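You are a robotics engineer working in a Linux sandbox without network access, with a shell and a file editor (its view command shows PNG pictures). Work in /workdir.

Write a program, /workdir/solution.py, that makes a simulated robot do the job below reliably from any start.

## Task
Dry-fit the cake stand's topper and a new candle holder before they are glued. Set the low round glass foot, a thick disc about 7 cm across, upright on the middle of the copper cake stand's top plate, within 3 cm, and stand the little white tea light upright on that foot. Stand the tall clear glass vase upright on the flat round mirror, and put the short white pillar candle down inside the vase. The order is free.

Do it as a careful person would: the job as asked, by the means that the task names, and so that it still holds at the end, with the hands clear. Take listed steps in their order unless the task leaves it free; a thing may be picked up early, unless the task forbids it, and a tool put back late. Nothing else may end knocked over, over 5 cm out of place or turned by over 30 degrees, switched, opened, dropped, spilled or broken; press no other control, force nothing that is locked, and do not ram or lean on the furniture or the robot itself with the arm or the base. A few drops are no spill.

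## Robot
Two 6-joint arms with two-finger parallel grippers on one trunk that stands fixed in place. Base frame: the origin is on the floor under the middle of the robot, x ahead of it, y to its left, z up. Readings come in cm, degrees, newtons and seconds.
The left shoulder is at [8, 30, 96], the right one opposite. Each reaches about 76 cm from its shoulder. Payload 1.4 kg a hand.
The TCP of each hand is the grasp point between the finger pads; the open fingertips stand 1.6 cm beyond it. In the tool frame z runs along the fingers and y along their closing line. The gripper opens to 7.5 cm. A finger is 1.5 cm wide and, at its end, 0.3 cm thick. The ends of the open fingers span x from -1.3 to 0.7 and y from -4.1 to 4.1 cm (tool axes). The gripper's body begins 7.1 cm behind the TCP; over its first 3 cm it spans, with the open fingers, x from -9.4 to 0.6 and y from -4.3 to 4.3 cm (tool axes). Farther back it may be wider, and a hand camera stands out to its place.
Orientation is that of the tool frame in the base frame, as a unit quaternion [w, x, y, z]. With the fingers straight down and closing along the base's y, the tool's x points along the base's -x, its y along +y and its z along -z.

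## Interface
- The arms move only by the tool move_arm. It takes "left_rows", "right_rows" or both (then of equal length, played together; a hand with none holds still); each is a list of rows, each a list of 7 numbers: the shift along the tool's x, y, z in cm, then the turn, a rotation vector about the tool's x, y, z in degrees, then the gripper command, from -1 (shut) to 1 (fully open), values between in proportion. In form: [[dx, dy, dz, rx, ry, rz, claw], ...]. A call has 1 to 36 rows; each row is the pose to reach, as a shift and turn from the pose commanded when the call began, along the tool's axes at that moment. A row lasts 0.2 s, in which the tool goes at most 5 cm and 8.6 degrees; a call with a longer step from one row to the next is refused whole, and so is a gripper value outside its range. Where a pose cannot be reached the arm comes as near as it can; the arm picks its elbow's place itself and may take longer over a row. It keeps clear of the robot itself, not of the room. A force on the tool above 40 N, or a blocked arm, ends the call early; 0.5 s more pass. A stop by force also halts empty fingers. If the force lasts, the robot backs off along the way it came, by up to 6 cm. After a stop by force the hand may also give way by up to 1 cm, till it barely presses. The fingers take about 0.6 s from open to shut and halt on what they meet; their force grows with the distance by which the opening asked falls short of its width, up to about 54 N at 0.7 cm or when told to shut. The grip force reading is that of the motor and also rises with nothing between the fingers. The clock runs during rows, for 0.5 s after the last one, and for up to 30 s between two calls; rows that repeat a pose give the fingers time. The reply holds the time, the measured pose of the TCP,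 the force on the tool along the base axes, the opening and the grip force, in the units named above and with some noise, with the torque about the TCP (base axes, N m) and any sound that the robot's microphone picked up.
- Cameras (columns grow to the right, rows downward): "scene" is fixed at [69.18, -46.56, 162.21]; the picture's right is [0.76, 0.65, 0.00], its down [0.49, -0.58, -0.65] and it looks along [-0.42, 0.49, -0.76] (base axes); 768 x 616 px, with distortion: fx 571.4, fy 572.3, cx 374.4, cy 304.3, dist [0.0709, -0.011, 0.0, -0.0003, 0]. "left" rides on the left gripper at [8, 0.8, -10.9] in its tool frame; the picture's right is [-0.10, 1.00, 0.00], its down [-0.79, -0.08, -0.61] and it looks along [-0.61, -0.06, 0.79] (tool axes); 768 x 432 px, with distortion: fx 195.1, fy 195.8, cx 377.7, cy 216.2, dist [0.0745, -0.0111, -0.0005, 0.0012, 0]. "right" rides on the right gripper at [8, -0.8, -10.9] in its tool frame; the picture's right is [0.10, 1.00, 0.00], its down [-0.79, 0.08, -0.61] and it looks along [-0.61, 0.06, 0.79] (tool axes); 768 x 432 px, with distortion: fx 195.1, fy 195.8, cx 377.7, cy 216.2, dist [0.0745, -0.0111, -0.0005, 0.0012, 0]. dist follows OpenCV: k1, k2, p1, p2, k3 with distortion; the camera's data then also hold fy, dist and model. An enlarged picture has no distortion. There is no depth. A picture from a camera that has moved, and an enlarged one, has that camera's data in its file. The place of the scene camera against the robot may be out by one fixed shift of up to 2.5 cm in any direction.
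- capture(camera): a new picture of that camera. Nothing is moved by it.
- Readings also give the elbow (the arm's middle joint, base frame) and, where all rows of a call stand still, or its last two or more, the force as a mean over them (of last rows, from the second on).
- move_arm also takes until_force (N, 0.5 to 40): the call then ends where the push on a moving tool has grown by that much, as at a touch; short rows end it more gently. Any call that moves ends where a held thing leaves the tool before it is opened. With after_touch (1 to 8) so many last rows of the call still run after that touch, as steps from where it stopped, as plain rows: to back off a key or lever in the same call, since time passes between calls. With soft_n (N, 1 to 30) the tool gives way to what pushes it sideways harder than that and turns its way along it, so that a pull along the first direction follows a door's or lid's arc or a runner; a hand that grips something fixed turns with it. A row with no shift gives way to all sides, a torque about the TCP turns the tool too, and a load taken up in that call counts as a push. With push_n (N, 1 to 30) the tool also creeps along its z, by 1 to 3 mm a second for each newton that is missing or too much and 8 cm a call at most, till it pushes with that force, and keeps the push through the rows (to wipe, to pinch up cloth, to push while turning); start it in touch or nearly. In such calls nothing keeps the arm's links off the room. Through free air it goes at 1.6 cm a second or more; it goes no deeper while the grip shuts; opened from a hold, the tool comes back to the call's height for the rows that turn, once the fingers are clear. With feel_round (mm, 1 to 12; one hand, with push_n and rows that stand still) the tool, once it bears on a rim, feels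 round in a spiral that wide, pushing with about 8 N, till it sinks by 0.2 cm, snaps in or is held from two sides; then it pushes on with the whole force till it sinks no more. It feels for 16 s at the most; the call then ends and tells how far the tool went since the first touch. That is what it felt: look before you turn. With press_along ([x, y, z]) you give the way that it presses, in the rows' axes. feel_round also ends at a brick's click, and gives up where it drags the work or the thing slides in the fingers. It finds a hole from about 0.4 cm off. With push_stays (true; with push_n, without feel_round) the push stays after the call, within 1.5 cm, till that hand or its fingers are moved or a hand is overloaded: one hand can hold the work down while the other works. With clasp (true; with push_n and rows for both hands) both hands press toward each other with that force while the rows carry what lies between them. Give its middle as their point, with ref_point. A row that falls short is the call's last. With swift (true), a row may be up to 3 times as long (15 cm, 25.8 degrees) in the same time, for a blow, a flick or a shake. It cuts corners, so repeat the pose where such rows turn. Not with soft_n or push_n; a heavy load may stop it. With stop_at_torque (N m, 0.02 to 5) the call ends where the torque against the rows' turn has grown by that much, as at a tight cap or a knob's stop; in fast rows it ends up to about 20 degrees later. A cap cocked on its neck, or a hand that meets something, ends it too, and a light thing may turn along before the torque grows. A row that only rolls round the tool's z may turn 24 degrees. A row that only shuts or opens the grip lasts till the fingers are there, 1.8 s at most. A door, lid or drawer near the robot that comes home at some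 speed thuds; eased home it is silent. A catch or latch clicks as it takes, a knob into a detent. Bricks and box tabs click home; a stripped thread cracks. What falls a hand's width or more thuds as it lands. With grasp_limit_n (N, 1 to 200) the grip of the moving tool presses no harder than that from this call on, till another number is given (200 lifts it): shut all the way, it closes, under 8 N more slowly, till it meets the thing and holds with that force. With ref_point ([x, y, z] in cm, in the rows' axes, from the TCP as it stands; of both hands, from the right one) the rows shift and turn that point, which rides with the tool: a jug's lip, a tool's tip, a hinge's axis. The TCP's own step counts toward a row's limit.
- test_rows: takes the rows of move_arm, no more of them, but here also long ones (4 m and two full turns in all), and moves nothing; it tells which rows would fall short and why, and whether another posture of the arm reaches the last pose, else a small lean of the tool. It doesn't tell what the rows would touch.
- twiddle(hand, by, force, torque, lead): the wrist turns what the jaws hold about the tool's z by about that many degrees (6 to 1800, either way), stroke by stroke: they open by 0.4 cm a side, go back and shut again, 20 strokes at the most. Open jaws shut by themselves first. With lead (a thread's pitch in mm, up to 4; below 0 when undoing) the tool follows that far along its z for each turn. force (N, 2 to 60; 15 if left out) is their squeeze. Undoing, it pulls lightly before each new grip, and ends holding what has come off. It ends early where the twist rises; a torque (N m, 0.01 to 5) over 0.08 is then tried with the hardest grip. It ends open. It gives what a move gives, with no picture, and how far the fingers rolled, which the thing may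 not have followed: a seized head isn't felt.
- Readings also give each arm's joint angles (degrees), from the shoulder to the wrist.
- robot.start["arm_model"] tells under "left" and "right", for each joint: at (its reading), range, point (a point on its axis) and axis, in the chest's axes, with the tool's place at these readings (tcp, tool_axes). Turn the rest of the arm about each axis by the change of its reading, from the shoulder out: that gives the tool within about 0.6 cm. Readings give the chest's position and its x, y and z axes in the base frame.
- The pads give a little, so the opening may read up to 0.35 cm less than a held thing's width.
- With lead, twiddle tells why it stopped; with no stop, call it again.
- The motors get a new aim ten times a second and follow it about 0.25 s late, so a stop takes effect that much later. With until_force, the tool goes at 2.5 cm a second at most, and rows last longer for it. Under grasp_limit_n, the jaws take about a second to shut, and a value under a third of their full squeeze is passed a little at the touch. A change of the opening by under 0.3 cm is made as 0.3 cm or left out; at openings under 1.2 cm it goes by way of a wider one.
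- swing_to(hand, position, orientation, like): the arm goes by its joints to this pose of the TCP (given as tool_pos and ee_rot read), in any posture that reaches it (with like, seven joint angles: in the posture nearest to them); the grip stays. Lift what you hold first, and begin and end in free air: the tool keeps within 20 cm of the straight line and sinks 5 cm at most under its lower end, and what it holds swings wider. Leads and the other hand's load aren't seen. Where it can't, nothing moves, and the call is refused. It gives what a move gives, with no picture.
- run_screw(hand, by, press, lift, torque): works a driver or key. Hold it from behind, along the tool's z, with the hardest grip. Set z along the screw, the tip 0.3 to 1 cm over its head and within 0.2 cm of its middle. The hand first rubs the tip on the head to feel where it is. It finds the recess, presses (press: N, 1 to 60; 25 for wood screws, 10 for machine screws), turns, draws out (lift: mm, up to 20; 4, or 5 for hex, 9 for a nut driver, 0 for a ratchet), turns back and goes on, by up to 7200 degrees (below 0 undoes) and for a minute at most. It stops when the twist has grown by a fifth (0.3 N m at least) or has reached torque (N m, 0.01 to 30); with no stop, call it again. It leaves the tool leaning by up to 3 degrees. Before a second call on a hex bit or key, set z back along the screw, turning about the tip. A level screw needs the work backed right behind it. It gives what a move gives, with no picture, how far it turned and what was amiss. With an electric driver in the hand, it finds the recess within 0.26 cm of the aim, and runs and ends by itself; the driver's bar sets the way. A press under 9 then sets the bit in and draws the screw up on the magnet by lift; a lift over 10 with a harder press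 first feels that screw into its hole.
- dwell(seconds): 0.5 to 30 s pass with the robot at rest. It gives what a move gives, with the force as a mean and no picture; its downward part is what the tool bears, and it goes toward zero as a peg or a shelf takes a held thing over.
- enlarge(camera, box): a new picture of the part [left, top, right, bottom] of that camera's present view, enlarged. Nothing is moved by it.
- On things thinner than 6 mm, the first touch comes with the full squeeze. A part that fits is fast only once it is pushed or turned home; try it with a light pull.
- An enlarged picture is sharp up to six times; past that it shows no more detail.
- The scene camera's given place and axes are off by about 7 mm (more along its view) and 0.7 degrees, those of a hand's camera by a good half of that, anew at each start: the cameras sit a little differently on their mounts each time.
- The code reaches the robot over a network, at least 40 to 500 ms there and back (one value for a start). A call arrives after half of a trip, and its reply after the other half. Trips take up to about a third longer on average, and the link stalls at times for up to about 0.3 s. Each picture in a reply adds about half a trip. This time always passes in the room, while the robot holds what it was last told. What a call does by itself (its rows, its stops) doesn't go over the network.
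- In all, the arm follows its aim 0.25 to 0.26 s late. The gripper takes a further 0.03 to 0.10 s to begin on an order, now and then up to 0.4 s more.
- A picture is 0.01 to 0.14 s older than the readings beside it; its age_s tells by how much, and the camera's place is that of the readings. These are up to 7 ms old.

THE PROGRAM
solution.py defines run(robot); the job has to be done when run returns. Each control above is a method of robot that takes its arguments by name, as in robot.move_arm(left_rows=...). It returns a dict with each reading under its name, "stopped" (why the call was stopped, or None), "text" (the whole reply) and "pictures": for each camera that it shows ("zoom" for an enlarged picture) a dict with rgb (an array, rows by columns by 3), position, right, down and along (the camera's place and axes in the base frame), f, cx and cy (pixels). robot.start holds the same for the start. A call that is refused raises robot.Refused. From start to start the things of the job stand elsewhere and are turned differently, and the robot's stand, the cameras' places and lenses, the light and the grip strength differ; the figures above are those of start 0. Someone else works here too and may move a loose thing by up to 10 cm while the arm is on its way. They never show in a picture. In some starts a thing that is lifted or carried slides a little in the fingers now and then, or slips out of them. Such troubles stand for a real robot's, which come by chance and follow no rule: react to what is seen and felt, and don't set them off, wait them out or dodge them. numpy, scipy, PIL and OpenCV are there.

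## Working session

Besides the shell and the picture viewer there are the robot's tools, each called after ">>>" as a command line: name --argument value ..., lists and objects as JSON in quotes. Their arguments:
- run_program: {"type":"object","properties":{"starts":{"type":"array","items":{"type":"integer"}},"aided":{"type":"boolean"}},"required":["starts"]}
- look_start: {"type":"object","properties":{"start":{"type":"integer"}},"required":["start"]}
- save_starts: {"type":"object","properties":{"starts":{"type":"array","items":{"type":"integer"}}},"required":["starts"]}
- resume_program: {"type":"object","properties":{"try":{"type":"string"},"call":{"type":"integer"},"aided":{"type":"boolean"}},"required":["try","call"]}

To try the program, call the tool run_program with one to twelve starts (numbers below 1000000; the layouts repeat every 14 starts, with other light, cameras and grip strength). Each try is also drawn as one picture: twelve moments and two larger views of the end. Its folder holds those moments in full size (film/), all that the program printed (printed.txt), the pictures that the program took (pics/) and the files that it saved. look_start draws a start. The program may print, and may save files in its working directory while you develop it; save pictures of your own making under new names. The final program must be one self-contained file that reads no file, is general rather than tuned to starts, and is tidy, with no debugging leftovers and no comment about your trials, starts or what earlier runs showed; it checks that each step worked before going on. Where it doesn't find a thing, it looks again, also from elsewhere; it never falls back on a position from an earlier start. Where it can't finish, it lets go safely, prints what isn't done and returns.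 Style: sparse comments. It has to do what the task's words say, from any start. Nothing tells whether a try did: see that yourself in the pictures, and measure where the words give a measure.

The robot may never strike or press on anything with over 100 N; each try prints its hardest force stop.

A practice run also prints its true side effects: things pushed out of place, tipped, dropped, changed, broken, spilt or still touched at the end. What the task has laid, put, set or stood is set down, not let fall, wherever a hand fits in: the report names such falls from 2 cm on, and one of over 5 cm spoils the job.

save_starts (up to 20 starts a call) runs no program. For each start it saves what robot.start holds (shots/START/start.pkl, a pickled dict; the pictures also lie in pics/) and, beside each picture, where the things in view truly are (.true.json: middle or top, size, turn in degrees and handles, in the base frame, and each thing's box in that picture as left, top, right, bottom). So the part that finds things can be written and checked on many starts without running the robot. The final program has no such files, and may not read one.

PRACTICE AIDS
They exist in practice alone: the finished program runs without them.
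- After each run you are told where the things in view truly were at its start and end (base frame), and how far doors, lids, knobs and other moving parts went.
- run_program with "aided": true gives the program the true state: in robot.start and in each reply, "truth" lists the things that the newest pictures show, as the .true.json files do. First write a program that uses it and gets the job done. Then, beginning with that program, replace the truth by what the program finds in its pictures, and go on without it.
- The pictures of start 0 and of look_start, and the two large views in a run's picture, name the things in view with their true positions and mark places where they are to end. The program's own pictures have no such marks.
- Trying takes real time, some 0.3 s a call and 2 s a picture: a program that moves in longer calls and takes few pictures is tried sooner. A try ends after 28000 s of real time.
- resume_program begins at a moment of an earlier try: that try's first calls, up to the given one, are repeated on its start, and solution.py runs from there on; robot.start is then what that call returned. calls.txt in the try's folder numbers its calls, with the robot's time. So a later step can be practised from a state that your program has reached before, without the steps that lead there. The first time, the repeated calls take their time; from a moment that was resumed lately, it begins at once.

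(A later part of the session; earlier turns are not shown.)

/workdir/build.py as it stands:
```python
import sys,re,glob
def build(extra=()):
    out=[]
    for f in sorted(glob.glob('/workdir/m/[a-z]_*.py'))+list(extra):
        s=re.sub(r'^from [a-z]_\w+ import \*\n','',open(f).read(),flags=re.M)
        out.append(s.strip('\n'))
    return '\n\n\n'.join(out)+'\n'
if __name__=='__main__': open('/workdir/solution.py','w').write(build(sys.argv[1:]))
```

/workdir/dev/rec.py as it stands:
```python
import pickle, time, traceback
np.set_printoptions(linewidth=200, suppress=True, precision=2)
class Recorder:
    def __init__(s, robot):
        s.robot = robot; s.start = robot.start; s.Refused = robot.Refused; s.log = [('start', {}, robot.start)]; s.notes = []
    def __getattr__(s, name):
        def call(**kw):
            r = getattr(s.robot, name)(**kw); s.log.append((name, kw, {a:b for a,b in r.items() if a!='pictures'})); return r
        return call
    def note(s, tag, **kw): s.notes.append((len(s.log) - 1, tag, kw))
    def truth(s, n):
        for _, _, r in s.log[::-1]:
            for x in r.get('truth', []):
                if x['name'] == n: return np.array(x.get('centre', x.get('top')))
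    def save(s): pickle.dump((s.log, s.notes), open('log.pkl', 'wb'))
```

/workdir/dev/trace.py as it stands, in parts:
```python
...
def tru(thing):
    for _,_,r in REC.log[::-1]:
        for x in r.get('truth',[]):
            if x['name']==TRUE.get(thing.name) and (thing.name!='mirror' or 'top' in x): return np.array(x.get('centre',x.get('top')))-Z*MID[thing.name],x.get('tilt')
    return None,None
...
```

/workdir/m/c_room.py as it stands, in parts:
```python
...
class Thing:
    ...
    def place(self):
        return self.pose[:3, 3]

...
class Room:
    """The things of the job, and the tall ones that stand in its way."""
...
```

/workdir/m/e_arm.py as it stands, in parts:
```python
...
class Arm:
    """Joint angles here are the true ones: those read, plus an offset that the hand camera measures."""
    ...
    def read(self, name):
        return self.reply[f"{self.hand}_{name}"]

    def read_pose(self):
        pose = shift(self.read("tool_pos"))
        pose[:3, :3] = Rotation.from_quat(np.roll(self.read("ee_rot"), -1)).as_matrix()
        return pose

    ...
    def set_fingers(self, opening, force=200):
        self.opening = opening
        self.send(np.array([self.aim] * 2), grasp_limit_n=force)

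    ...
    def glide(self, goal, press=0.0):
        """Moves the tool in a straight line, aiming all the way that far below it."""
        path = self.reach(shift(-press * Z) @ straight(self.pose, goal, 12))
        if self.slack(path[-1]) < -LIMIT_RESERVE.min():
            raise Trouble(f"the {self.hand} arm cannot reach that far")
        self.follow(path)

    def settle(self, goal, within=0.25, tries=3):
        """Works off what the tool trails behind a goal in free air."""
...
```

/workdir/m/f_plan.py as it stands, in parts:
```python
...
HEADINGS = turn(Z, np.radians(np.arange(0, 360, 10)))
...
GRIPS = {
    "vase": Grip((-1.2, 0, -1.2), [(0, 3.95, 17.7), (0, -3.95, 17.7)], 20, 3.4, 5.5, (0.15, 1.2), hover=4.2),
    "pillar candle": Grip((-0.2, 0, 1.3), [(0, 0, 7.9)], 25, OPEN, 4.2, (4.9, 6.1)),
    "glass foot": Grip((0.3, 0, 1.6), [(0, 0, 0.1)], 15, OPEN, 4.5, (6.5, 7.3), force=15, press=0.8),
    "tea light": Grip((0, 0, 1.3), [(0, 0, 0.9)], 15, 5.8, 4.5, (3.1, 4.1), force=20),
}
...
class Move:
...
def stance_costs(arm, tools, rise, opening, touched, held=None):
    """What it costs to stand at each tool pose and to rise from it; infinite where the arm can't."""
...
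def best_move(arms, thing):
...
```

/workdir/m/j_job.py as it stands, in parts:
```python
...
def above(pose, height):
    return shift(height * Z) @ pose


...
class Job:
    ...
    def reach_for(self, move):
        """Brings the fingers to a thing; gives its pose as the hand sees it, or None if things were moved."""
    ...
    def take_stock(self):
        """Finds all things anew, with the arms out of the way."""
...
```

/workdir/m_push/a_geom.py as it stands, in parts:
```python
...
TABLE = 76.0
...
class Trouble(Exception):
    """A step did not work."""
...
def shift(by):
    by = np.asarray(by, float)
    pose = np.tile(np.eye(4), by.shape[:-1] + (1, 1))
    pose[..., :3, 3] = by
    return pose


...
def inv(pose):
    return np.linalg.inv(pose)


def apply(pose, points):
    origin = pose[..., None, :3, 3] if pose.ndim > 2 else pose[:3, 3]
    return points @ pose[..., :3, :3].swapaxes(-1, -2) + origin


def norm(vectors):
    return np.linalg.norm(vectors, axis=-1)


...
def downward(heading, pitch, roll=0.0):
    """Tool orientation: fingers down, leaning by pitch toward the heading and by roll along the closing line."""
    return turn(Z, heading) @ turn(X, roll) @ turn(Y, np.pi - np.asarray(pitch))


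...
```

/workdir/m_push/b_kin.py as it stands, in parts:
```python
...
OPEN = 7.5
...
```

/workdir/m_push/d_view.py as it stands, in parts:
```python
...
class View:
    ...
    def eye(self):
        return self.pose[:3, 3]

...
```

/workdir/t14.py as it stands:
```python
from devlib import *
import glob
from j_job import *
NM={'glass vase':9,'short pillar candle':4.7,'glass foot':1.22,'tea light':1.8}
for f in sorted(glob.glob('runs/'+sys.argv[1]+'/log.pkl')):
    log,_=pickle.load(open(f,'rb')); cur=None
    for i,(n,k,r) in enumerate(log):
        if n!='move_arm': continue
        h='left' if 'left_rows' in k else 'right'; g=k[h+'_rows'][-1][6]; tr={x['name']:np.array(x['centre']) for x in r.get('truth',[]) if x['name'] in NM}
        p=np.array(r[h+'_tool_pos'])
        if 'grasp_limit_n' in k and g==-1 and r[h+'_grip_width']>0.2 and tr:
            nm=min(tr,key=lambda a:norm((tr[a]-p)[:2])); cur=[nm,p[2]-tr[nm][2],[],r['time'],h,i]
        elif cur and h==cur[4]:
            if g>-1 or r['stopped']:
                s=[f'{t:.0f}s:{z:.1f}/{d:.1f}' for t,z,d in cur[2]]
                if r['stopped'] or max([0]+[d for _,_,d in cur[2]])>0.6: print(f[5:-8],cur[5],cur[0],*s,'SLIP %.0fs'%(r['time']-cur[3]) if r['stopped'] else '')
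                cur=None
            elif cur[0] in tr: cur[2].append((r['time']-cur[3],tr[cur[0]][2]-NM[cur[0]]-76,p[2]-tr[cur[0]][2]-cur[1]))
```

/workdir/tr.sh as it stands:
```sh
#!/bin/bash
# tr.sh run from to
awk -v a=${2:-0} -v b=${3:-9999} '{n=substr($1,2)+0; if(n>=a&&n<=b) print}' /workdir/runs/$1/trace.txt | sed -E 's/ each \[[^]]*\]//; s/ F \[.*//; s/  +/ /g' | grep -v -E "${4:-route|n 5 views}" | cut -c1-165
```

```bash
cd /workdir; for r in 041_start7 041_start4 041_start2; do echo == $r; grep -E "MOVE|DRAG|TROUBLE" runs/$r/trace.txt | cut -c1-170 | head -12; done; python3 t14.py '0[34][81]*' | cut -c1-200
```

```text
== 041_start7
[80] MOVE glass foot left cost 6.8 pitch 30 head 30 SLIDE [-3.  -5.2  0. ] lean 30
[97] MOVE vase right cost 0.1 pitch 25 head 10 
[117] TROUBLE the right arm was stopped | stopped in row 4 (right hand): the held thing left the tool; the commanded pose is now the measured one 131.9 ('vase', [51.3, -1
[178] MOVE vase right cost 1.1 pitch 25 head 10 
[220] MOVE pillar candle left cost 7.3 pitch 55 head -30 
[254] MOVE none glass foot
[254] TROUBLE no hand has room to get at the glass foot | None None ('glass foot', [64.0, 26.7, 77.2], 0)
[314] MOVE none glass foot
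[314] TROUBLE no hand has room to get at the glass foot | None None ('glass foot', [64.0, 26.7, 77.2], 0)
[373] MOVE none glass foot
[373] TROUBLE no hand has room to get at the glass foot | None None ('glass foot', [64.0, 26.7, 77.2], 0)
[432] MOVE none glass foot
== 041_start4
[140] MOVE glass foot right cost 6.5 pitch 30 head 50 SLIDE [-3.  -5.2  0. ] lean 30
[162] DRAG right want [-3.  -5.2  0. ] got [-2.4 -4.4  0. ] 0 lean 30
[162] MOVE glass foot right cost 9.9 pitch 30 head 30 SLIDE [6.89 5.79 0.  ] lean 30
[184] DRAG right want [6.89 5.79 0.  ] got [8.3 6.9 0. ] 0 lean 30
[184] MOVE glass foot left cost 9.3 pitch 30 head 50 SLIDE [1.04 5.91 0.  ] lean 30
[207] DRAG left want [1.04 5.91 0.  ] got [3.  5.2 0. ] 0 lean 30
== 041_start2
[80] MOVE glass foot right cost 3.7 pitch 30 head 40 SLIDE [-3.  -5.2  0. ] lean 30
[97] TROUBLE the fingers did not get to the glass foot | None 125.6 ('glass foot', [60.2, 6.1, 77.2], 0)
[160] MOVE vase right cost 0.0 pitch 20 head -0 
[200] MOVE glass foot left cost 8.7 pitch 30 head -10 
[223] TROUBLE the left arm was stopped | stopped in row 20 (left hand): the held thing left the tool; the commanded pose is now the measured one 283.7
[343] MOVE pillar candle right cost 1.0 pitch 40 head 30 
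[373] MOVE none None
[373] TROUBLE not seen: glass foot | None None
[492] MOVE none None
[492] TROUBLE not seen: glass foot | None None
[610] MOVE none None
[610] TROUBLE not seen: glass foot | None None
038_start103 180 glass foot 3s:2.0/0.2 5s:2.4/0.4 10s:33.2/0.7 14s:25.9/0.4 22s:24.6/0.4 24s:22.2/0.4 26s:21.7/0.4 
038_start103 299 short pillar candle 3s:0.5/1.7 5s:0.6/1.8 6s:0.7/1.7 7s:0.9/1.8 12s:19.9/1.6 16s:20.0/1.6 18s:20.1/1.4 21s:15.5/1.5 24s:9.5/1.5 
038_start7 182 glass vase 2s:0.7/2.9 4s:1.4/3.0 7s:0.9/3.2 8s:1.4/3.1 13s:0.5/3.2 14s:1.2/3.2 16s:0.3/3.1 18s:2.8/3.3 21s:3.6/3.3 24s:0.3/2.8 
038_start7 344 short pillar candle 2s:0.8/0.2 4s:3.1/0.2 10s:19.9/0.5 12s:20.6/0.4 14s:19.9/0.5 17s:15.5/0.8 20s:10.4/0.8 
041_start2 176 glass vase 2s:3.6/0.1 4s:3.9/0.1 5s:4.1/0.1 8s:4.2/0.5 15s:3.0/0.8 17s:0.5/0.7 19s:0.3/0.7 
041_start2 220 glass foot 3s:2.2/0.2 4s:3.0/0.1 SLIP 10s
041_start7 114 glass vase 2s:3.2/0.1 4s:4.0/0.2 SLIP 6s
041_start7 236 short pillar candle 2s:0.3/0.1 4s:3.2/0.2 10s:20.1/0.8 12s:19.7/0.7 13s:19.8/0.8 16s:16.1/0.6 19s:10.0/0.7 
```

```bash
cd /workdir && ./tr.sh 041_start2 80 260 | grep -v -E "tie|n 15 views|n 1[0-9] views [3-9]" | head -70
```

```text
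[80] sight cake stand n 75 views 9 fit 0.22 [39.74 19.61 76. ] true [38.5 20.3 76. ] None
[80] sight candle holder n 75 views 9 fit 0.35 [65.66 26.92 76. ] true None None
[80] sight candle holder n 75 views 9 fit 0.28 [66.39 35.84 76. ] true None None
[80] sight ribbon spool n 75 views 9 fit 0.40 [71.7 20.17 76. ] true None None
[80] sight cake stand n 75 views 9 fit 0.22 [39.74 19.61 76. ] true [38.5 20.3 76. ] None
[80] sight mirror n 75 views 9 fit 0.66 [43.37 -7.54 76. ] true [42.4 -7.1 76. ] None
[80] sight vase n 75 views 9 fit 0.32 [ 47.82 -23.92 76. ] true [ 47.2 -23.5 76. ] 0
[80] sight pillar candle n 75 views 9 fit 0.48 [65.04 -8.49 76. ] true [64.3 -7.7 76. ] 0
[80] sight glass foot n 75 views 9 fit 0.44 [55.45 6.21 76. ] true [54.5 6.9 75.98] 0
[80] sight tea light n 75 views 9 fit 0.36 [30.19 -4.11 76. ] true [29.1 -3.8 76. ] 0
[80] MOVE glass foot right cost 3.7 pitch 30 head 40 SLIDE [-3. -5.2 0. ] lean 30
[82] fingers (0,) 0.0 44.0 moved [-0.03 0.04 0.02] 
[83] settle err [0.07 0.04 0.21] rot 0.5
[87] sight glass foot n 16 views 2 fit 0.50 [55.51 6.16 76. ] true [54.5 6.9 75.98] 0
[94] aim glass foot True [-0.03 0.02 0. ]
[95] glide err [-0.12 -0.06 -0.3 ] z 81.3
[96] settle err [ 0.11 0.07 -0.03] rot 0.3
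[97] glide err [0.16 0.12 0.42] z 77.8
[97] TROUBLE the fingers did not get to the glass foot | None 125.6 ('glass foot', [60.2, 6.1, 77.2], 0)
[100] fingers (7.5,) 7.5 0.0 moved [-0.09 0.01 -0.01] 
[101] fingers (7.5,) 7.45 0.0 moved [0.04 0.09 0.09] 
[160] sight glass foot n 16 views 1 fit 0.05 [54.27 5.32 76. ] true [60.2 6.1 75.98] 0
[160] sight glass foot n 75 views 9 fit 0.42 [61.16 5.42 76. ] true [60.2 6.1 75.98] 0
[160] MOVE vase right cost 0.0 pitch 20 head -0 
[161] fingers (3.4,) 3.43 0.1 moved [-0.04 0.04 -0.01] 
[162] settle err [0.03 0.03 0.11] rot 0.3
[166] sight vase n 16 views 2 fit 0.25 [ 47.84 -23.94 76. ] true [ 47.2 -23.5 76. ] 0
[173] aim vase True [0.01 0. 0. ]
[174] glide err [ 0. 0.1 -0.16] z 96.2
[174] settle err [ 0. 0.1 -0.16] rot 0.4
[175] glide err [0. 0.07 0.01] z 92.2
[175] settle err [0. 0.07 0.01] rot 0.1
[176] fingers (0, 200) 0.56 57.2 moved [-0.11 -0.14 -0.14] 
[177] glide err [-0.66 -0.19 -0.82] z 96.4
[179] settle err [ 0.03 -0.11 -0.26] rot 0.5
[180] settle err [-0.03 -0.14 0.01] rot 0.2
[184] hold vase [-1.26 0.07 -0.03] [0.32 0.19] at [42.08 -8.18 80.29] tilt 4.1 true [41.8 -7.8 80.2] 4 w 0.5
[184] sight mirror n 16 views 2 fit 0.71 [43.32 -7.53 76. ] true [42.4 -7.1 76. ] None
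[191] aim mirror True [0.14 0.04 0. ]
[192] glide err [-0.07 -0.11 -0.17] z 95.7
[192] settle err [-0.07 -0.11 -0.17] rot 0.6
[193] glide err [-0.12 -0.16 0.08] z 92.9
[194] glide err [-0.24 -0.2 0.55] z 92.2
[195] fingers (3.4,) 3.42 0.1 moved [ 0.03 -0.13 0.03] 
[196] glide err [ 0.07 0.04 -0.26] z 98.3
[196] LETGO vase off [-0.3 -0.3 -0. ] tilt 0
[200] sight vase n 16 views 2 fit 0.28 [43.03 -7.87 76.3 ] true [42.1 -7.4 76.3] 0
[200] MOVE glass foot left cost 8.7 pitch 30 head -10 
[202] fingers (7.5,) 7.45 0.1 moved [-0.06 -0.06 -0.03] 
[205] settle err [ 0.05 -0.08 0.44] rot 0.2
[209] sight glass foot n 16 views 2 fit 0.43 [61.16 5.34 76. ] true [60.2 6.1 75.98] 0
[216] aim glass foot True [-0.05 0.07 0. ]
[217] glide err [ 0.04 -0.08 0.28] z 80.9
[218] settle err [ 0.07 -0.09 0.15] rot 0.3
[219] glide err [ 0.07 -0.11 0.66] z 76.8
[220] fingers (0, 15) 7.08 12.3 moved [ 0.11 -0.01 -0.05] 
[221] glide err [-0.28 0.07 -0.63] z 80.4
[222] settle err [-0.05 0.01 0.11] rot 0.2
[223] TROUBLE the left arm was stopped | stopped in row 20 (left hand): the held thing left the tool; the commanded pose is now the measured one 283.7
[224] fingers (7.5,) 7.5 0.0 moved [-0.04 0.02 -0.08] 
[225] fingers (6.28,) 6.29 0.1 moved [-0.06 -0.03 0.08] 
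[227] fingers (7.5,) 7.49 0.0 moved [-0.1 0. -0.02] 
```

```bash
cd /workdir && cat > dev/prof.py <<'E'
def run(robot):
    global REC
    REC=robot=Recorder(robot); job=Job(robot); job.take_stock(); room=job.room; foot=room.foot
    while True:
        move=best_move(job.arms[:1],foot); arm=move.arm
        try:
            pose=job.reach_for(move)
            if pose is not None: break
        except Trouble as t: print(t); job.take_stock()
    base=arm.pose; print('pitch',np.degrees(-np.arcsin(move.grasp[2,0])), 'z0',base[2,3], arm.read('tool_pos'))
    arm.set_fingers(0,15); print('0',arm.read('grip_width')); arm.set_fingers(OPEN)
    robot.capture(camera='right'); robot.enlarge(camera='right',box=[230,90,530,290])
    for h in (0.3,0.5,0.7,0.9,1.1,1.3,1.5,1.7,1.9,2.1,2.3):
        g=above(base,h); arm.glide(g); arm.settle(g,0.08,4); arm.set_fingers(0,8)
        print('%.2f'%(arm.pose[2,3]-base[2,3]),arm.read('grip_width'),arm.read('grip_force'),*tru(foot)); arm.set_fingers(OPEN)
E
python3 build.py dev/rec.py dev/trace.py dev/prof.py
```

```text
(no output)
```

>>> run_program --starts '[2]' --aided true

```text
start 2: the program crashed; ended at 74 s after 80 calls; force stops 0; side effects: none; picture: runs/042_start2/film.png
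truly, at the start (base frame, cm): glass foot middle [54.5, 6.9, 77.2], turned -6.0 degrees; cake stand's top plate top [38.5, 20.3, 97.6], turned -46.0 degrees; tea light middle [29.1, -3.8, 77.8], turned 120.0 degrees; glass foot's top top [54.5, 6.9, 78.5], turned -6.0 degrees; glass vase middle [47.2, -23.5, 85.0], turned 8.0 degrees; round mirror top [42.4, -7.1, 76.3], turned -45.0 degrees; short pillar candle middle [64.3, -7.7, 80.7], turned -53.0 degrees; cake stand middle [38.5, 20.1, 87.5], turned -46.0 degrees; loaded glue stick middle [46.7, 35.7, 77.6], slid to 0.0 (shut 0.0, open 9.6); glue gun switch middle [50.2, 37.4, 79.0], slid to 0.6 (shut 0.0, open 0.6); glue gun middle [55.2, 39.2, 77.3], turned -9.0 degrees; glue gun trigger middle [53.2, 38.8, 77.3], turned to -0.0 degrees (shut 0.0, open 17.0); wire stand middle [59.3, 35.8, 77.4], turned to -0.0 degrees (shut 0.0, open 75.0); short candle holder middle [64.5, 27.9, 85.8], turned -25.0 degrees; bead trim middle [41.9, 7.0, 77.2]; tall candle holder middle [65.1, 36.9, 87.8], turned -5.0 degrees
truly, at the end (base frame, cm): glass foot middle [54.5, 6.9, 77.2], turned -6.0 degrees; cake stand's top plate top [38.5, 20.3, 97.6], turned -46.0 degrees; tea light middle [29.1, -3.8, 77.8], turned 120.0 degrees; glass foot's top top [54.5, 6.9, 78.5], turned -6.0 degrees; glass vase middle [47.2, -23.5, 85.0], turned 8.0 degrees; round mirror top [42.4, -7.1, 76.3], turned -45.0 degrees; short pillar candle middle [64.3, -7.7, 80.7], turned -53.0 degrees; cake stand middle [38.5, 20.1, 87.5], turned -46.0 degrees; loaded glue stick middle [46.7, 35.7, 77.6], slid to 0.0 (shut 0.0, open 9.6); glue gun switch middle [50.2, 37.4, 79.0], slid to 0.6 (shut 0.0, open 0.6); glue gun middle [55.2, 39.2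, 77.3], turned -9.0 degrees
truly, parts that move: loaded glue stick slides from 0 (shut) to 96 (open) mm: 0 at the start, 0 to 0 on the way, 0 at the end; glue gun switch slides from 0 (shut) to 6 (open) mm: 6 at the start, 6 to 6 on the way, 6 at the end; glue gun trigger turns from 0 (shut) to 17 (open) degrees: -0 at the start, -0 to -0 on the way, -0 at the end; wire stand turns from 0 (shut) to 75 (open) degrees: -0 at the start, -0 to -0 on the way, -0 at the end
Traceback (most recent call last):
  File "solution.py", line 1412, in run
    pose=job.reach_for(move)
  File "solution.py", line 1113, in reach_for
    arm.grip = grip
    ^^^^^^^^
AttributeError: 'NoneType' object has no attribute 'grip' and no __dict__ for setting new attributes
```

```bash
cd /workdir; sed -i "s/job.arms\[:1\]/job.arms/; s/camera='right'/camera='left'/g" dev/prof.py && python3 build.py dev/rec.py dev/trace.py dev/prof.py
```

```text
(no output)
```

>>> run_program --starts '[2]' --aided true

```text
start 2: the program crashed; ended at 162 s after 123 calls; force stops 0; side effects: vase foot is still touched; picture: runs/043_start2/film.png
truly, at the start (base frame, cm): glass foot middle [54.5, 6.9, 77.2], turned -6.0 degrees; cake stand's top plate top [38.5, 20.3, 97.6], turned -46.0 degrees; tea light middle [29.1, -3.8, 77.8], turned 120.0 degrees; glass foot's top top [54.5, 6.9, 78.5], turned -6.0 degrees; glass vase middle [47.2, -23.5, 85.0], turned 8.0 degrees; round mirror top [42.4, -7.1, 76.3], turned -45.0 degrees; short pillar candle middle [64.3, -7.7, 80.7], turned -53.0 degrees; cake stand middle [38.5, 20.1, 87.5], turned -46.0 degrees; loaded glue stick middle [46.7, 35.7, 77.6], slid to 0.0 (shut 0.0, open 9.6); glue gun switch middle [50.2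, 37.4, 79.0], slid to 0.6 (shut 0.0, open 0.6); glue gun middle [55.2, 39.2, 77.3], turned -9.0 degrees; glue gun trigger middle [53.2, 38.8, 77.3], turned to -0.0 degrees (shut 0.0, open 17.0); wire stand middle [59.3, 35.8, 77.4], turned to -0.0 degrees (shut 0.0, open 75.0); short candle holder middle [64.5, 27.9, 85.8], turned -25.0 degrees; bead trim middle [41.9, 7.0, 77.2]; tall candle holder middle [65.1, 36.9, 87.8], turned -5.0 degrees
truly, at the end (base frame, cm): glass foot middle [55.0, 6.4, 77.3], turned 0.0 degrees; cake stand's top plate top [38.5, 20.3, 97.6], turned -46.0 degrees; tea light middle [29.1, -3.8, 77.8], turned 120.0 degrees; glass foot's top top [55.0, 6.4, 78.5], turned 0.0 degrees; glass vase middle [47.2, -23.5, 85.0], turned 8.0 degrees; round mirror top [42.4, -7.1, 76.3], turned -45.0 degrees; short pillar candle middle [64.3, -7.7, 80.7], turned -53.0 degrees; bead trim middle [41.9, 7.0, 77.2]; gem middle [66.7, 1.1, 76.7], turned -123.0 degrees; gem middle [70.0, 4.4, 76.7], turned -122.0 degrees; gem middle [70.2, -1.9, 76.7], turned -81.0 degrees; round mirror middle [42.4, -7.1, 76.1], turned -45.0 degrees; gem tray middle [71.8, -0.4, 76.6], turned -45.0 degrees; gem middle [73.7, 1.4, 76.7], turned -80.0 degrees; ribbon spool middle [70.6, 21.2, 78.9], turned -45.0 degrees; gem middle [73.5, -5.3, 76.7], turned -38.0 degrees
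truly, parts that move: loaded glue stick slides from 0 (shut) to 96 (open) mm: 0 at the start, 0 to 0 on the way, 0 at the end; glue gun switch slides from 0 (shut) to 6 (open) mm: 6 at the start, 6 to 6 on the way, 6 at the end; glue gun trigger turns from 0 (shut) to 17 (open) degrees: -0 at the start, -0 to -0 on the way, -0 at the end; wire stand turns from 0 (shut) to 75 (open) degrees: -0 at the start, -0 to -0 on the way, -0 at the end
pitch 25.0 z0 77.57619991565873 [53.96, 6.61, 77.62]
0 7.1
0.43 6.87 6.4 [54.8   6.5  75.98] 0
0.99 6.57 6.7 [54.6   6.6  76.08] 0
0.79 6.61 6.6 [54.6   6.7  75.98] 0
Traceback (most recent call last):
  File "solution.py", line 1419, in run
    g=above(base,h); arm.glide(g); arm.settle(g,0.08,4); arm.set_fingers(0,8)
                                                         ~~~~~~~~~~~~~~~^^^^^
  File "solution.py", line 1357, in new
    pre=getattr(after,'pre',lambda *a,**k:None)(*a,**k); r=old(*a,**k); after(r,pre,*a,**k); return r
                                                           ~~~^^^^^^^^
  File "solution.py", line 479, in set_fingers
    self.send(np.array([self.aim] * 2), grasp_limit_n=force)
    ~~~~~~~~~^^^^^^^^^^^^^^^^^^^^^^^^^^^^^^^^^^^^^^^^^^^^^^^
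  File "solution.py", line 475, in send
    raise Trouble(f"the {self.hand} arm was stopped")
<run_path>.Trouble: the left arm was stopped
```

```bash
cd /workdir && tail -4 runs/043_start2/calls.txt; cat > solution.py <<'E'
import numpy as np
from scipy.spatial.transform import Rotation
np.set_printoptions(precision=2,suppress=True)
def run(robot):
    r=robot.start; print(r['text'][:400]); R=Rotation.from_quat(np.roll(r['left_ee_rot'],-1)).as_matrix()
    def foot(r): return [(x['centre'],x['tilt']) for x in r.get('truth',[]) if x['name']=='glass foot']
    robot.capture(camera='left'); robot.enlarge(camera='left',box=[230,90,530,290])
    for k in range(12):
        robot.move_arm(left_rows=[[0,0,0,0,0,0,1]]*2)
        r=robot.move_arm(left_rows=[[*(R.T@[0,0,(.5 if k==0 else .2)*j/2]),0,0,0,1] for j in (1,2)])
        r=robot.move_arm(left_rows=[[0,0,0,0,0,0,-1]]*2,grasp_limit_n=8)
        print('%.2f'%(r['left_tool_pos'][2]-77.62),r['left_tool_pos'],r['left_grip_width'],r['left_grip_force'],foot(r),(r['stopped'] or '')[:60])
E
```

```text
120 157.3 s move_arm
121 158.2 s move_arm
122 159.1 s move_arm
123 162.2 s move_arm
```

>>> resume_program --try "043_start2" --call 123 --aided true

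```text
start 2: the program ran to its end; ended at 262 s after 38 calls; force stops 0; side effects: none; picture: runs/044_start2/film.png
truly, at the start (base frame, cm): glass foot middle [54.5, 6.9, 77.2], turned -6.0 degrees; cake stand's top plate top [38.5, 20.3, 97.6], turned -46.0 degrees; tea light middle [29.1, -3.8, 77.8], turned 120.0 degrees; glass foot's top top [54.5, 6.9, 78.5], turned -6.0 degrees; glass vase middle [47.2, -23.5, 85.0], turned 8.0 degrees; round mirror top [42.4, -7.1, 76.3], turned -45.0 degrees; short pillar candle middle [64.3, -7.7, 80.7], turned -53.0 degrees; cake stand middle [38.5, 20.1, 87.5], turned -46.0 degrees; loaded glue stick middle [46.7, 35.7, 77.6], slid to 0.0 (shut 0.0, open 9.6); glue gun switch middle [50.2, 37.4, 79.0], slid to 0.6 (shut 0.0, open 0.6); glue gun middle [55.2, 39.2, 77.3], turned -9.0 degrees; glue gun trigger middle [53.2, 38.8, 77.3], turned to -0.0 degrees (shut 0.0, open 17.0); wire stand middle [59.3, 35.8, 77.4], turned to -0.0 degrees (shut 0.0, open 75.0); short candle holder middle [64.5, 27.9, 85.8], turned -25.0 degrees; bead trim middle [41.9, 7.0, 77.2]; tall candle holder middle [65.1, 36.9, 87.8], turned -5.0 degrees
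truly, at the end (base frame, cm): glass foot middle [55.1, 6.4, 77.2], turned 0.0 degrees; cake stand's top plate top [38.5, 20.3, 97.6], turned -46.0 degrees; tea light middle [29.1, -3.8, 77.8], turned 120.0 degrees; glass foot's top top [55.1, 6.4, 78.5], turned 0.0 degrees; glass vase middle [47.2, -23.5, 85.0], turned 8.0 degrees; round mirror top [42.4, -7.1, 76.3], turned -45.0 degrees; short pillar candle middle [64.3, -7.7, 80.7], turned -53.0 degrees; bead trim middle [41.9, 7.0, 77.2]; gem middle [66.7, 1.1, 76.7], turned -123.0 degrees; gem middle [70.0, 4.4, 76.7], turned -122.0 degrees; gem middle [70.2, -1.9, 76.7], turned -81.0 degrees; round mirror middle [42.4, -7.1, 76.1], turned -45.0 degrees; gem tray middle [71.8, -0.4, 76.6], turned -45.0 degrees; gem middle [73.7, 1.4, 76.7], turned -80.0 degrees; cake stand middle [38.5, 20.1, 87.5], turned -46.0 degrees; ribbon spool middle [70.6, 21.2, 78.9], turned -45.0 degrees
truly, parts that move: loaded glue stick slides from 0 (shut) to 96 (open) mm: 0 at the start, 0 to 0 on the way, 0 at the end; glue gun switch slides from 0 (shut) to 6 (open) mm: 6 at the start, 6 to 6 on the way, 6 at the end; glue gun trigger turns from 0 (shut) to 17 (open) degrees: -0 at the start, -0 to -0 on the way, -0 at the end; wire stand turns from 0 (shut) to 75 (open) degrees: -0 at the start, -0 to -0 on the way, -0 at the end
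time: 162.2
left_tool_pos: [54.36, 6.42, 79.89]
left_ee_rot: [0.199, -0.247, 0.946, 0.072]
left_wrist_force: [9.3, -6.4, 0.9]
left_mean force: [2.24, -1.36, 1.34]
left_ft_torque: [-0.11, -0.03, 0.03]
left_grip_width: 4.1
left_grip_force: 20.6
left_joint angles: [28.9, 66.7, 0.0, 42.5, 59.5, 111.7, 56.0]
left_elbow: [28.99, 17.31, 106.5]
right_tool_pos: [22.5, -49.87, 107.05]
right_ee_rot: [0.158, 
2.81 [54.37, 6.29, 80.43] 0.0 10.8 [([55.1, 6.4, 77.2], 0)] 
2.92 [54.3, 6.31, 80.54] 0.0 11.8 [([55.1, 6.4, 77.2], 0)] 
3.15 [54.32, 6.33, 80.77] 0.0 0.0 [([55.1, 6.4, 77.2], 0)] 
3.19 [54.28, 6.34, 80.81] 0.0 0.0 [([55.1, 6.4, 77.2], 0)] 
3.50 [54.26, 6.33, 81.12] 0.0 23.8 [([55.1, 6.4, 77.2], 0)] 
3.77 [54.26, 6.31, 81.39] 0.0 0.2 [([55.1, 6.4, 77.2], 0)] 
4.01 [54.31, 6.22, 81.63] 0.0 0.0 [([55.1, 6.4, 77.2], 0)] 
3.99 [54.18, 6.36, 81.61] 0.0 11.8 [([55.1, 6.4, 77.2], 0)] 
3.96 [54.14, 6.4, 81.58] 0.01 0.3 [([55.1, 6.4, 77.2], 0)] 
4.26 [54.24, 6.32, 81.88] 0.0 0.1 [([55.1, 6.4, 77.2], 0)] 
5.20 [54.43, 6.18, 82.82] 0.0 0.0 [([55.1, 6.4, 77.2], 0)] 
4.79 [54.23, 6.36, 82.41] 0.0 0.1 [([55.1, 6.4, 77.2], 0)]
```

```bash
cd /workdir && cat > dev/endure2.py <<'E'
FORCES=(5,15,200); CYCLES=45
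def run(robot):
    global REC
    REC=robot=Recorder(robot); job=Job(robot); job.take_stock(); room=job.room; foot=room.foot; arm=job.arms[0]; grip=GRIPS['glass foot']
    gauge=foot.place-tru(foot)[0]; gauge[2]=0; A=foot.place.copy(); B=A+[-1,-12,0]
    grasp=shift(grip.on_thing[0])@downward(0,np.radians(25))@shift(np.negative(grip.on_tool))
    c=sum(stance_costs(arm,shift(p)@HEADINGS@grasp,4.5,OPEN,[foot,room.mirror]) for p in (A,B)); grasp=HEADINGS[c.argmin()]@grasp; print(c.min())
    move=Move(0,foot,arm,grip,grasp); first=True; quick=lambda arm,thing: np.eye(4)
    def rel(): p,t=tru(foot); return arm.pose[2,3]-p[2],t
    for n in range(CYCLES):
        grip.force=F=FORCES[n%len(FORCES)]; s=[f'{n} F{F}']
        try:
            p,t=tru(foot)
            if t>20 or norm(p+gauge-A)>16: print('lost',p,t); break
            foot.pose=shift([*(p+gauge)[:2],TABLE]); pose=job.reach_for(move)
            if pose is None: continue
            if first: gauge=pose[:3,3]-tru(foot)[0]; gauge[2]=0; first=False; job.inspect=quick
            hold=inv(arm.pose)@pose; arm.set_fingers(0,F); z0=rel()[0]; s.append(f'w{arm.read("grip_width")} f{arm.read("grip_force")}')
            if not 6.5<arm.read('grip_width')<7.3: raise Trouble('no grip')
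            arm.load,arm.hold=foot,hold
            for q in (pose[:3,3],B,A,B,A):
                arm.glide(shift([*q[:2],TABLE+4.5])@grasp); z,t=rel(); s.append(f'{arm.read("grip_width")}/{z-z0:.1f}/{t}')
            arm.glide(shift(A)@grasp)
        except Trouble as t: s.append(f'TROUBLE {t} {arm.reply["stopped"] and arm.reply["stopped"][:18]}'); robot.dwell(seconds=1); s.append(str(tru(foot)))
        arm.load=None; arm.lag=np.zeros(6)
        try: arm.set_fingers(OPEN); arm.glide(shift([*arm.pose[:2,3],TABLE+6])@shift([0,0,-grasp[2,3]+1.6])@shift(-grasp[:3,3]*[1,1,0])@grasp)
        except Trouble as t: s.append('T2')
        print(*s)
E
python3 build.py dev/rec.py dev/trace.py dev/endure2.py
```

```text
(no output)
```

>>> run_program --starts '[2]' --aided true

```text
start 2: the program ran to its end; ended at 1149 s after 557 calls; force stops 0; side effects: none; picture: runs/045_start2/film.png
truly, at the start (base frame, cm): glass foot middle [54.5, 6.9, 77.2], turned -6.0 degrees; cake stand's top plate top [38.5, 20.3, 97.6], turned -46.0 degrees; tea light middle [29.1, -3.8, 77.8], turned 120.0 degrees; glass foot's top top [54.5, 6.9, 78.5], turned -6.0 degrees; glass vase middle [47.2, -23.5, 85.0], turned 8.0 degrees; round mirror top [42.4, -7.1, 76.3], turned -45.0 degrees; short pillar candle middle [64.3, -7.7, 80.7], turned -53.0 degrees; cake stand middle [38.5, 20.1, 87.5], turned -46.0 degrees; loaded glue stick middle [46.7, 35.7, 77.6], slid to 0.0 (shut 0.0, open 9.6); glue gun switch middle [50.2, 37.4, 79.0], slid to 0.6 (shut 0.0, open 0.6); glue gun middle [55.2, 39.2, 77.3], turned -9.0 degrees; glue gun trigger middle [53.2, 38.8, 77.3], turned to -0.0 degrees (shut 0.0, open 17.0); wire stand middle [59.3, 35.8, 77.4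], turned to -0.0 degrees (shut 0.0, open 75.0); short candle holder middle [64.5, 27.9, 85.8], turned -25.0 degrees; bead trim middle [41.9, 7.0, 77.2]; tall candle holder middle [65.1, 36.9, 87.8], turned -5.0 degrees
truly, at the end (base frame, cm): glass foot middle [60.3, 14.2, 77.2], turned -6.0 degrees; cake stand's top plate top [38.5, 20.3, 97.6], turned -46.0 degrees; tea light middle [29.1, -3.8, 77.8], turned 120.0 degrees; glass foot's top top [60.3, 14.2, 78.5], turned -6.0 degrees; glass vase middle [47.2, -23.5, 85.0], turned 8.0 degrees; round mirror top [42.4, -7.1, 76.3], turned -45.0 degrees; short pillar candle middle [64.3, -7.7, 80.7], turned -53.0 degrees; bead trim middle [41.9, 7.0, 77.2]; gem middle [66.7, 1.1, 76.7], turned -123.0 degrees; gem middle [70.0, 4.4, 76.7], turned -122.0 degrees; gem middle [70.2, -1.9, 76.7], turned -81.0 degrees; round mirror middle [42.4, -7.1, 76.1], turned -45.0 degrees; gem tray middle [71.8, -0.4, 76.6], turned -45.0 degrees; gem middle [73.7, 1.4, 76.7], turned -80.0 degrees; ribbon spool middle [70.6, 21.2, 78.9], turned -45.0 degrees; gem middle [73.5, -5.3, 76.7], turned -38.0 degrees
truly, parts that move: loaded glue stick slides from 0 (shut) to 96 (open) mm: 0 at the start, 0 to 0 on the way, 0 at the end; glue gun switch slides from 0 (shut) to 6 (open) mm: 6 at the start, 6 to 6 on the way, 6 at the end; glue gun trigger turns from 0 (shut) to 17 (open) degrees: -0 at the start, -0 to -0 on the way, -0 at the end; wire stand turns from 0 (shut) to 75 (open) degrees: -0 at the start, -0 to -0 on the way, -0 at the end
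5 TROUBLE the right arm was stopped None (array([60.3 , 14.2 , 75.98]), 0) T2
14 F200 TROUBLE the right arm was stopped None (array([60.3 , 14.2 , 75.98]), 0) T2
15 F5 TROUBLE the right arm was stopped None (array([60.3 , 14.2 , 75.98]), 0) T2
16 F15 TROUBLE the right arm was stopped None (array([60.3 , 14.2 , 75.98]), 0) T2
17 F200 w0.0 f39.2 TROUBLE no grip None (array([60.3 , 14.2 , 75.98]), 0) T2
18 F5 w0.0 f8.4 TROUBLE no grip None (array([60.3 , 14.2 , 75.98]), 0) T2
19 F15 TROUBLE the fingers did not get to the glass foot None (array([60.3 , 14.2 , 75.98]), 0) T2
20 F200 w0.0 f37.3 TROUBLE no grip None (array([60.3 , 14.2 , 75.98]), 0) T2
21 F5 w0.0 f1.1 TROUBLE no grip None (array([60.3 , 14.2 , 75.98]), 0) T2
22 F15 TROUBLE the right arm was stopped None (array([60.3 , 14.2 , 75.98]), 0)
23 F200 TROUBLE the right arm was stopped None (array([60.3 , 14.2 , 75.98]), 0)
24 F5 w0.0 f44.0 TROUBLE no grip None (array([60.3 , 14.2 , 75.98]), 0) T2
25 F15 w0.08 f0.0 TROUBLE no grip None (array([60.3 , 14.2 , 75.98]), 0)
26 F200 TROUBLE the right arm was stopped None (array([60.3 , 14.2 , 75.98]), 0)
27 F5 w0.0 f0.1 TROUBLE no grip None (array([60.3 , 14.2 , 75.98]), 0) T2
28 F15 w0.0 f23.7 TROUBLE no grip None (array([60.3 , 14.2 , 75.98]), 0) T2
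29 F200 w0.0 f37.6 TROUBLE no grip None (array([60.3 , 14.2 , 75.98]), 0) T2
30 F5 w0.0 f12.7 TROUBLE no grip None (array([60.3 , 14.2 , 75.98]), 0) T2
31 F15 w0.0 f44.1 TROUBLE no grip None (array([60.3 , 14.2 , 75.98]), 0) T2
32 F200 w0.0 f43.0 TROUBLE no grip None (array([60.3 , 14.2 , 75.98]), 0) T2
33 F5 w0.06 f0.1 TROUBLE no grip None (array([60.3 , 14.2 , 75.98]), 0) T2
34 F15 TROUBLE the right arm has not arrived None (array([60.3 , 14.2 , 75.98]), 0)
35 F200 w0.0 f39.8 TROUBLE no grip None (array([60.3 , 14.2 , 75.98]), 0) T2
36 F5 w0.0 f19.9 TROUBLE no grip None (array([60.3 , 14.2 , 75.98]), 0) T2
37 F15 w0.0 f1.3 TROUBLE no grip None (array([60.3 , 14.2 , 75.98]), 0) T2
38 F200 w0.0 f39.3 TROUBLE no grip None (array([60.3 , 14.2 , 75.98]), 0) T2
39 F5 w0.0 f44.0 TROUBLE no grip None (array([60.3 , 14.2 , 75.98]), 0) T2
40 F15 TROUBLE the right arm has not arrived None (array([60.3 , 14.2 , 75.98]), 0)
41 F200 w0.0 f44.3 TROUBLE no grip None (array([60.3 , 14.2 , 75.98]), 0) T2
42 F5 w0.0 f43.8 TROUBLE no grip None (array([60.3 , 14.2 , 75.98]), 0) T2
43 F15 w0.0 f44.2 TROUBLE no grip None (array([60.3 , 14.2 , 75.98]), 0) T2
44 F200 w0.0 f43.4 TROUBLE no grip None (array([60.3 , 14.2 , 75.98]), 0) T2
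```

```bash
cd /workdir && cat > dev/endure3.py <<'E'
FORCES=(5,15,200); CYCLES=36; WAY=np.array([-7,-5,0.]); LIFT=4
np.set_printoptions(linewidth=200, suppress=True, precision=2)
def run(robot):
    arm=Arm.__new__(Arm); arm.robot,arm.hand,arm.room=robot,'left',Room(); arm.base=np.array([6,30,96.]); arm.reply=robot.start; arm.aim=arm.read_pose()
    arm.offset=arm.usual_offset=np.zeros(6); arm.lag,arm.sense=np.zeros(6),np.zeros(6); arm.opening=0; arm.load=None
    arm.gaps=lambda joints: np.full(np.shape(joints)[:-1]+(1,),3.3)
    robot.capture(camera='left')
    def tru():
        x=[x for x in arm.reply.get('truth',[]) if x['name']=='glass foot'][0]; return np.array(x['centre']),x['tilt']
    arm.reply=robot.dwell(seconds=.5); p,_=tru(); G=shift(-p)@arm.pose; A=np.r_[p[:2],77.2]+WAY*.2; B=A+WAY*.8
    def at(p,h): return shift([*p[:2],77.2+h])@G
    arm.glide(at(A,0)); arm.set_fingers(OPEN); bad=0
    for n in range(CYCLES):
        F=FORCES[n%len(FORCES)]; s=[f'{n} F{F}']
        try:
            p,t=tru()
            if t>20 or norm(p-A)>14 or bad>2: print('lost',p,t); break
            if norm((arm.pose-at(p,0))[:3,3])>.5: arm.glide(at(p,3)); arm.settle(at(p,3),.2)
            arm.glide(at(p,-.8)); arm.set_fingers(0,F); z0=arm.pose[2,3]-tru()[0][2]; s.append(f'w{arm.read("grip_width")} f{arm.read("grip_force")}')
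            if not 6.5<arm.read('grip_width')<7.3: bad+=1; raise Trouble('no grip')
            bad=0
            for q in (p,B,A,B,A):
                arm.glide(at(q,LIFT)); p,t=tru(); s.append(f'{arm.read("grip_width")}/{arm.pose[2,3]-p[2]-z0:.1f}/{t}')
            arm.glide(at(A,0)); arm.lag=np.zeros(6); arm.set_fingers(OPEN)
        except Trouble as t:
            s.append(f'TROUBLE {t} {arm.reply["stopped"] and arm.reply["stopped"][:18]}'); arm.reply=robot.dwell(seconds=1); s.append(str(tru()))
            arm.lag=np.zeros(6); arm.set_fingers(OPEN); arm.glide(at(apply(arm.pose@inv(G),np.zeros(3)),3.5))
        print(*s)
E
python3 build.py dev/endure3.py
```

```text
(no output)
```

>>> resume_program --try "041_start2" --call 222 --aided true

```text
start 2: the program ran to its end; ended at 615 s after 187 calls; force stops 0; side effects: none; picture: runs/046_start2/film.png
truly, at the start (base frame, cm): glass foot middle [54.5, 6.9, 77.2], turned -6.0 degrees; cake stand's top plate top [38.5, 20.3, 97.6], turned -46.0 degrees; tea light middle [29.1, -3.8, 77.8], turned 120.0 degrees; glass foot's top top [54.5, 6.9, 78.5], turned -6.0 degrees; glass vase middle [47.2, -23.5, 85.0], turned 8.0 degrees; round mirror top [42.4, -7.1, 76.3], turned -45.0 degrees; short pillar candle middle [64.3, -7.7, 80.7], turned -53.0 degrees; cake stand middle [38.5, 20.1, 87.5], turned -46.0 degrees; loaded glue stick middle [46.7, 35.7, 77.6], slid to 0.0 (shut 0.0, open 9.6); glue gun switch middle [50.2, 37.4, 79.0], slid to 0.6 (shut 0.0, open 0.6); glue gun middle [55.2, 39.2, 77.3], turned -9.0 degrees; glue gun trigger middle [53.2, 38.8, 77.3], turned to -0.0 degrees (shut 0.0, open 17.0); wire stand middle [59.3, 35.8, 77.4], turned to -0.0 degrees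 (shut 0.0, open 75.0); short candle holder middle [64.5, 27.9, 85.8], turned -25.0 degrees; bead trim middle [41.9, 7.0, 77.2]; tall candle holder middle [65.1, 36.9, 87.8], turned -5.0 degrees
truly, at the end (base frame, cm): glass foot middle [59.5, 2.7, 77.2], turned -65.0 degrees; cake stand's top plate top [38.5, 20.3, 97.6], turned -46.0 degrees; tea light middle [29.1, -3.8, 77.8], turned 120.0 degrees; glass foot's top top [59.5, 2.7, 78.5], turned -65.0 degrees; glass vase middle [41.5, -7.2, 85.3], turned 46.0 degrees; round mirror top [42.4, -7.1, 76.3], turned -45.0 degrees; short pillar candle middle [64.3, -7.7, 80.7], turned -53.0 degrees; gem middle [70.2, -1.0, 76.7], turned -110.0 degrees; gem middle [73.1, 2.5, 76.7], turned -100.0 degrees; gem middle [73.5, -4.0, 76.7], turned -86.0 degrees; gem tray middle [74.8, -1.6, 76.6], turned -38.0 degrees; gem middle [76.1, 0.0, 76.7], turned -74.0 degrees; gem middle [77.6, -2.4, 76.7], turned -36.0 degrees; bead trim middle [41.8, 7.0, 77.2]; gem middle [77.3, -8.0, 76.7], turned -50.0 degrees; glue stick cup middle [79.9, 9.9, 79.0], turned -45.0 degrees
truly, parts that move: loaded glue stick slides from 0 (shut) to 96 (open) mm: 0 at the start, 0 to 0 on the way, 0 at the end; glue gun switch slides from 0 (shut) to 6 (open) mm: 6 at the start, 6 to 6 on the way, 6 at the end; glue gun trigger turns from 0 (shut) to 17 (open) degrees: -0 at the start, -0 to -0 on the way, -0 at the end; wire stand turns from 0 (shut) to 75 (open) degrees: -0 at the start, -0 to -0 on the way, -0 at the end
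0 F5 w6.99 f5.9 6.99/0.3/1 6.99/0.1/1 6.99/0.2/0 TROUBLE the left arm was stopped stopped in row 8 ( (array([51.4,  1.9, 77.5]), 4)
1 F15 w6.86 f15.1 6.86/0.2/5 TROUBLE the left arm was stopped stopped in row 6 ( (array([51.8, -0.9, 77.5]), 5)
2 F200 w6.99 f56.1 6.9/0.3/8 6.89/0.4/8 6.89/0.5/8 6.89/0.4/8 6.89/0.5/8
3 F5 w6.94 f3.2 TROUBLE the left arm was stopped stopped in row 6 ( (array([58.2,  4.6, 77.2]), 0)
4 F15 w6.64 f14.7 TROUBLE the left arm was stopped stopped in row 7 ( (array([57.7,  4.6, 77.2]), 0)
5 F200 TROUBLE the left arm was stopped stopped in row 2 ( (array([60.8,  3.2, 77.2]), 0)
6 F5 w7.13 f6.4 7.13/0.2/1 7.13/-0.5/3 7.13/-0.2/2 7.13/-0.4/3 7.13/-0.3/2
7 F15 w6.51 f9.5 TROUBLE the left arm was stopped stopped in row 7 ( (array([55.6,  4.8, 77.2]), 0)
8 F200 w4.07 f57.1 TROUBLE no grip None (array([56.2,  3.9, 77.3]), 1)
9 F5 w6.94 f6.3 6.96/0.1/2 6.96/0.2/3 6.94/0.3/2 6.94/0.2/3 6.94/0.4/2
10 F15 w6.69 f15.6 TROUBLE the left arm was stopped stopped in row 7 ( (array([58.3,  4.8, 77.2]), 0)
11 F200 TROUBLE the left arm was stopped stopped in row 2 ( (array([62.8,  3.1, 77.2]), 0)
12 F5 w0.0 f0.0 TROUBLE no grip None (array([61.8,  3. , 77.2]), 0)
13 F15 w6.8 f11.7 TROUBLE the left arm was stopped stopped in row 8 ( (array([61.1,  3.5, 79. ]), 2)
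14 F200 TROUBLE the left arm was stopped stopped in row 6 ( (array([61. ,  3.5, 77.2]), 0)
15 F5 w7.07 f5.8 7.07/0.1/1 7.07/-0.5/3 7.07/-0.3/3 7.07/-0.5/3 7.07/-0.4/3
16 F15 w4.13 f13.2 TROUBLE no grip None (array([57.7,  4.3, 77.2]), 0)
17 F200 w0.0 f39.7 TROUBLE no grip None (array([61.4,  2.8, 77.2]), 0)
18 F5 TROUBLE the left arm was stopped stopped in row 1 ( (array([60.9,  2.7, 77.2]), 0)
19 F15 w0.07 f0.1 TROUBLE no grip None (array([59.5,  2.6, 77.2]), 0)
lost [59.5  2.7 77.2] 0
```

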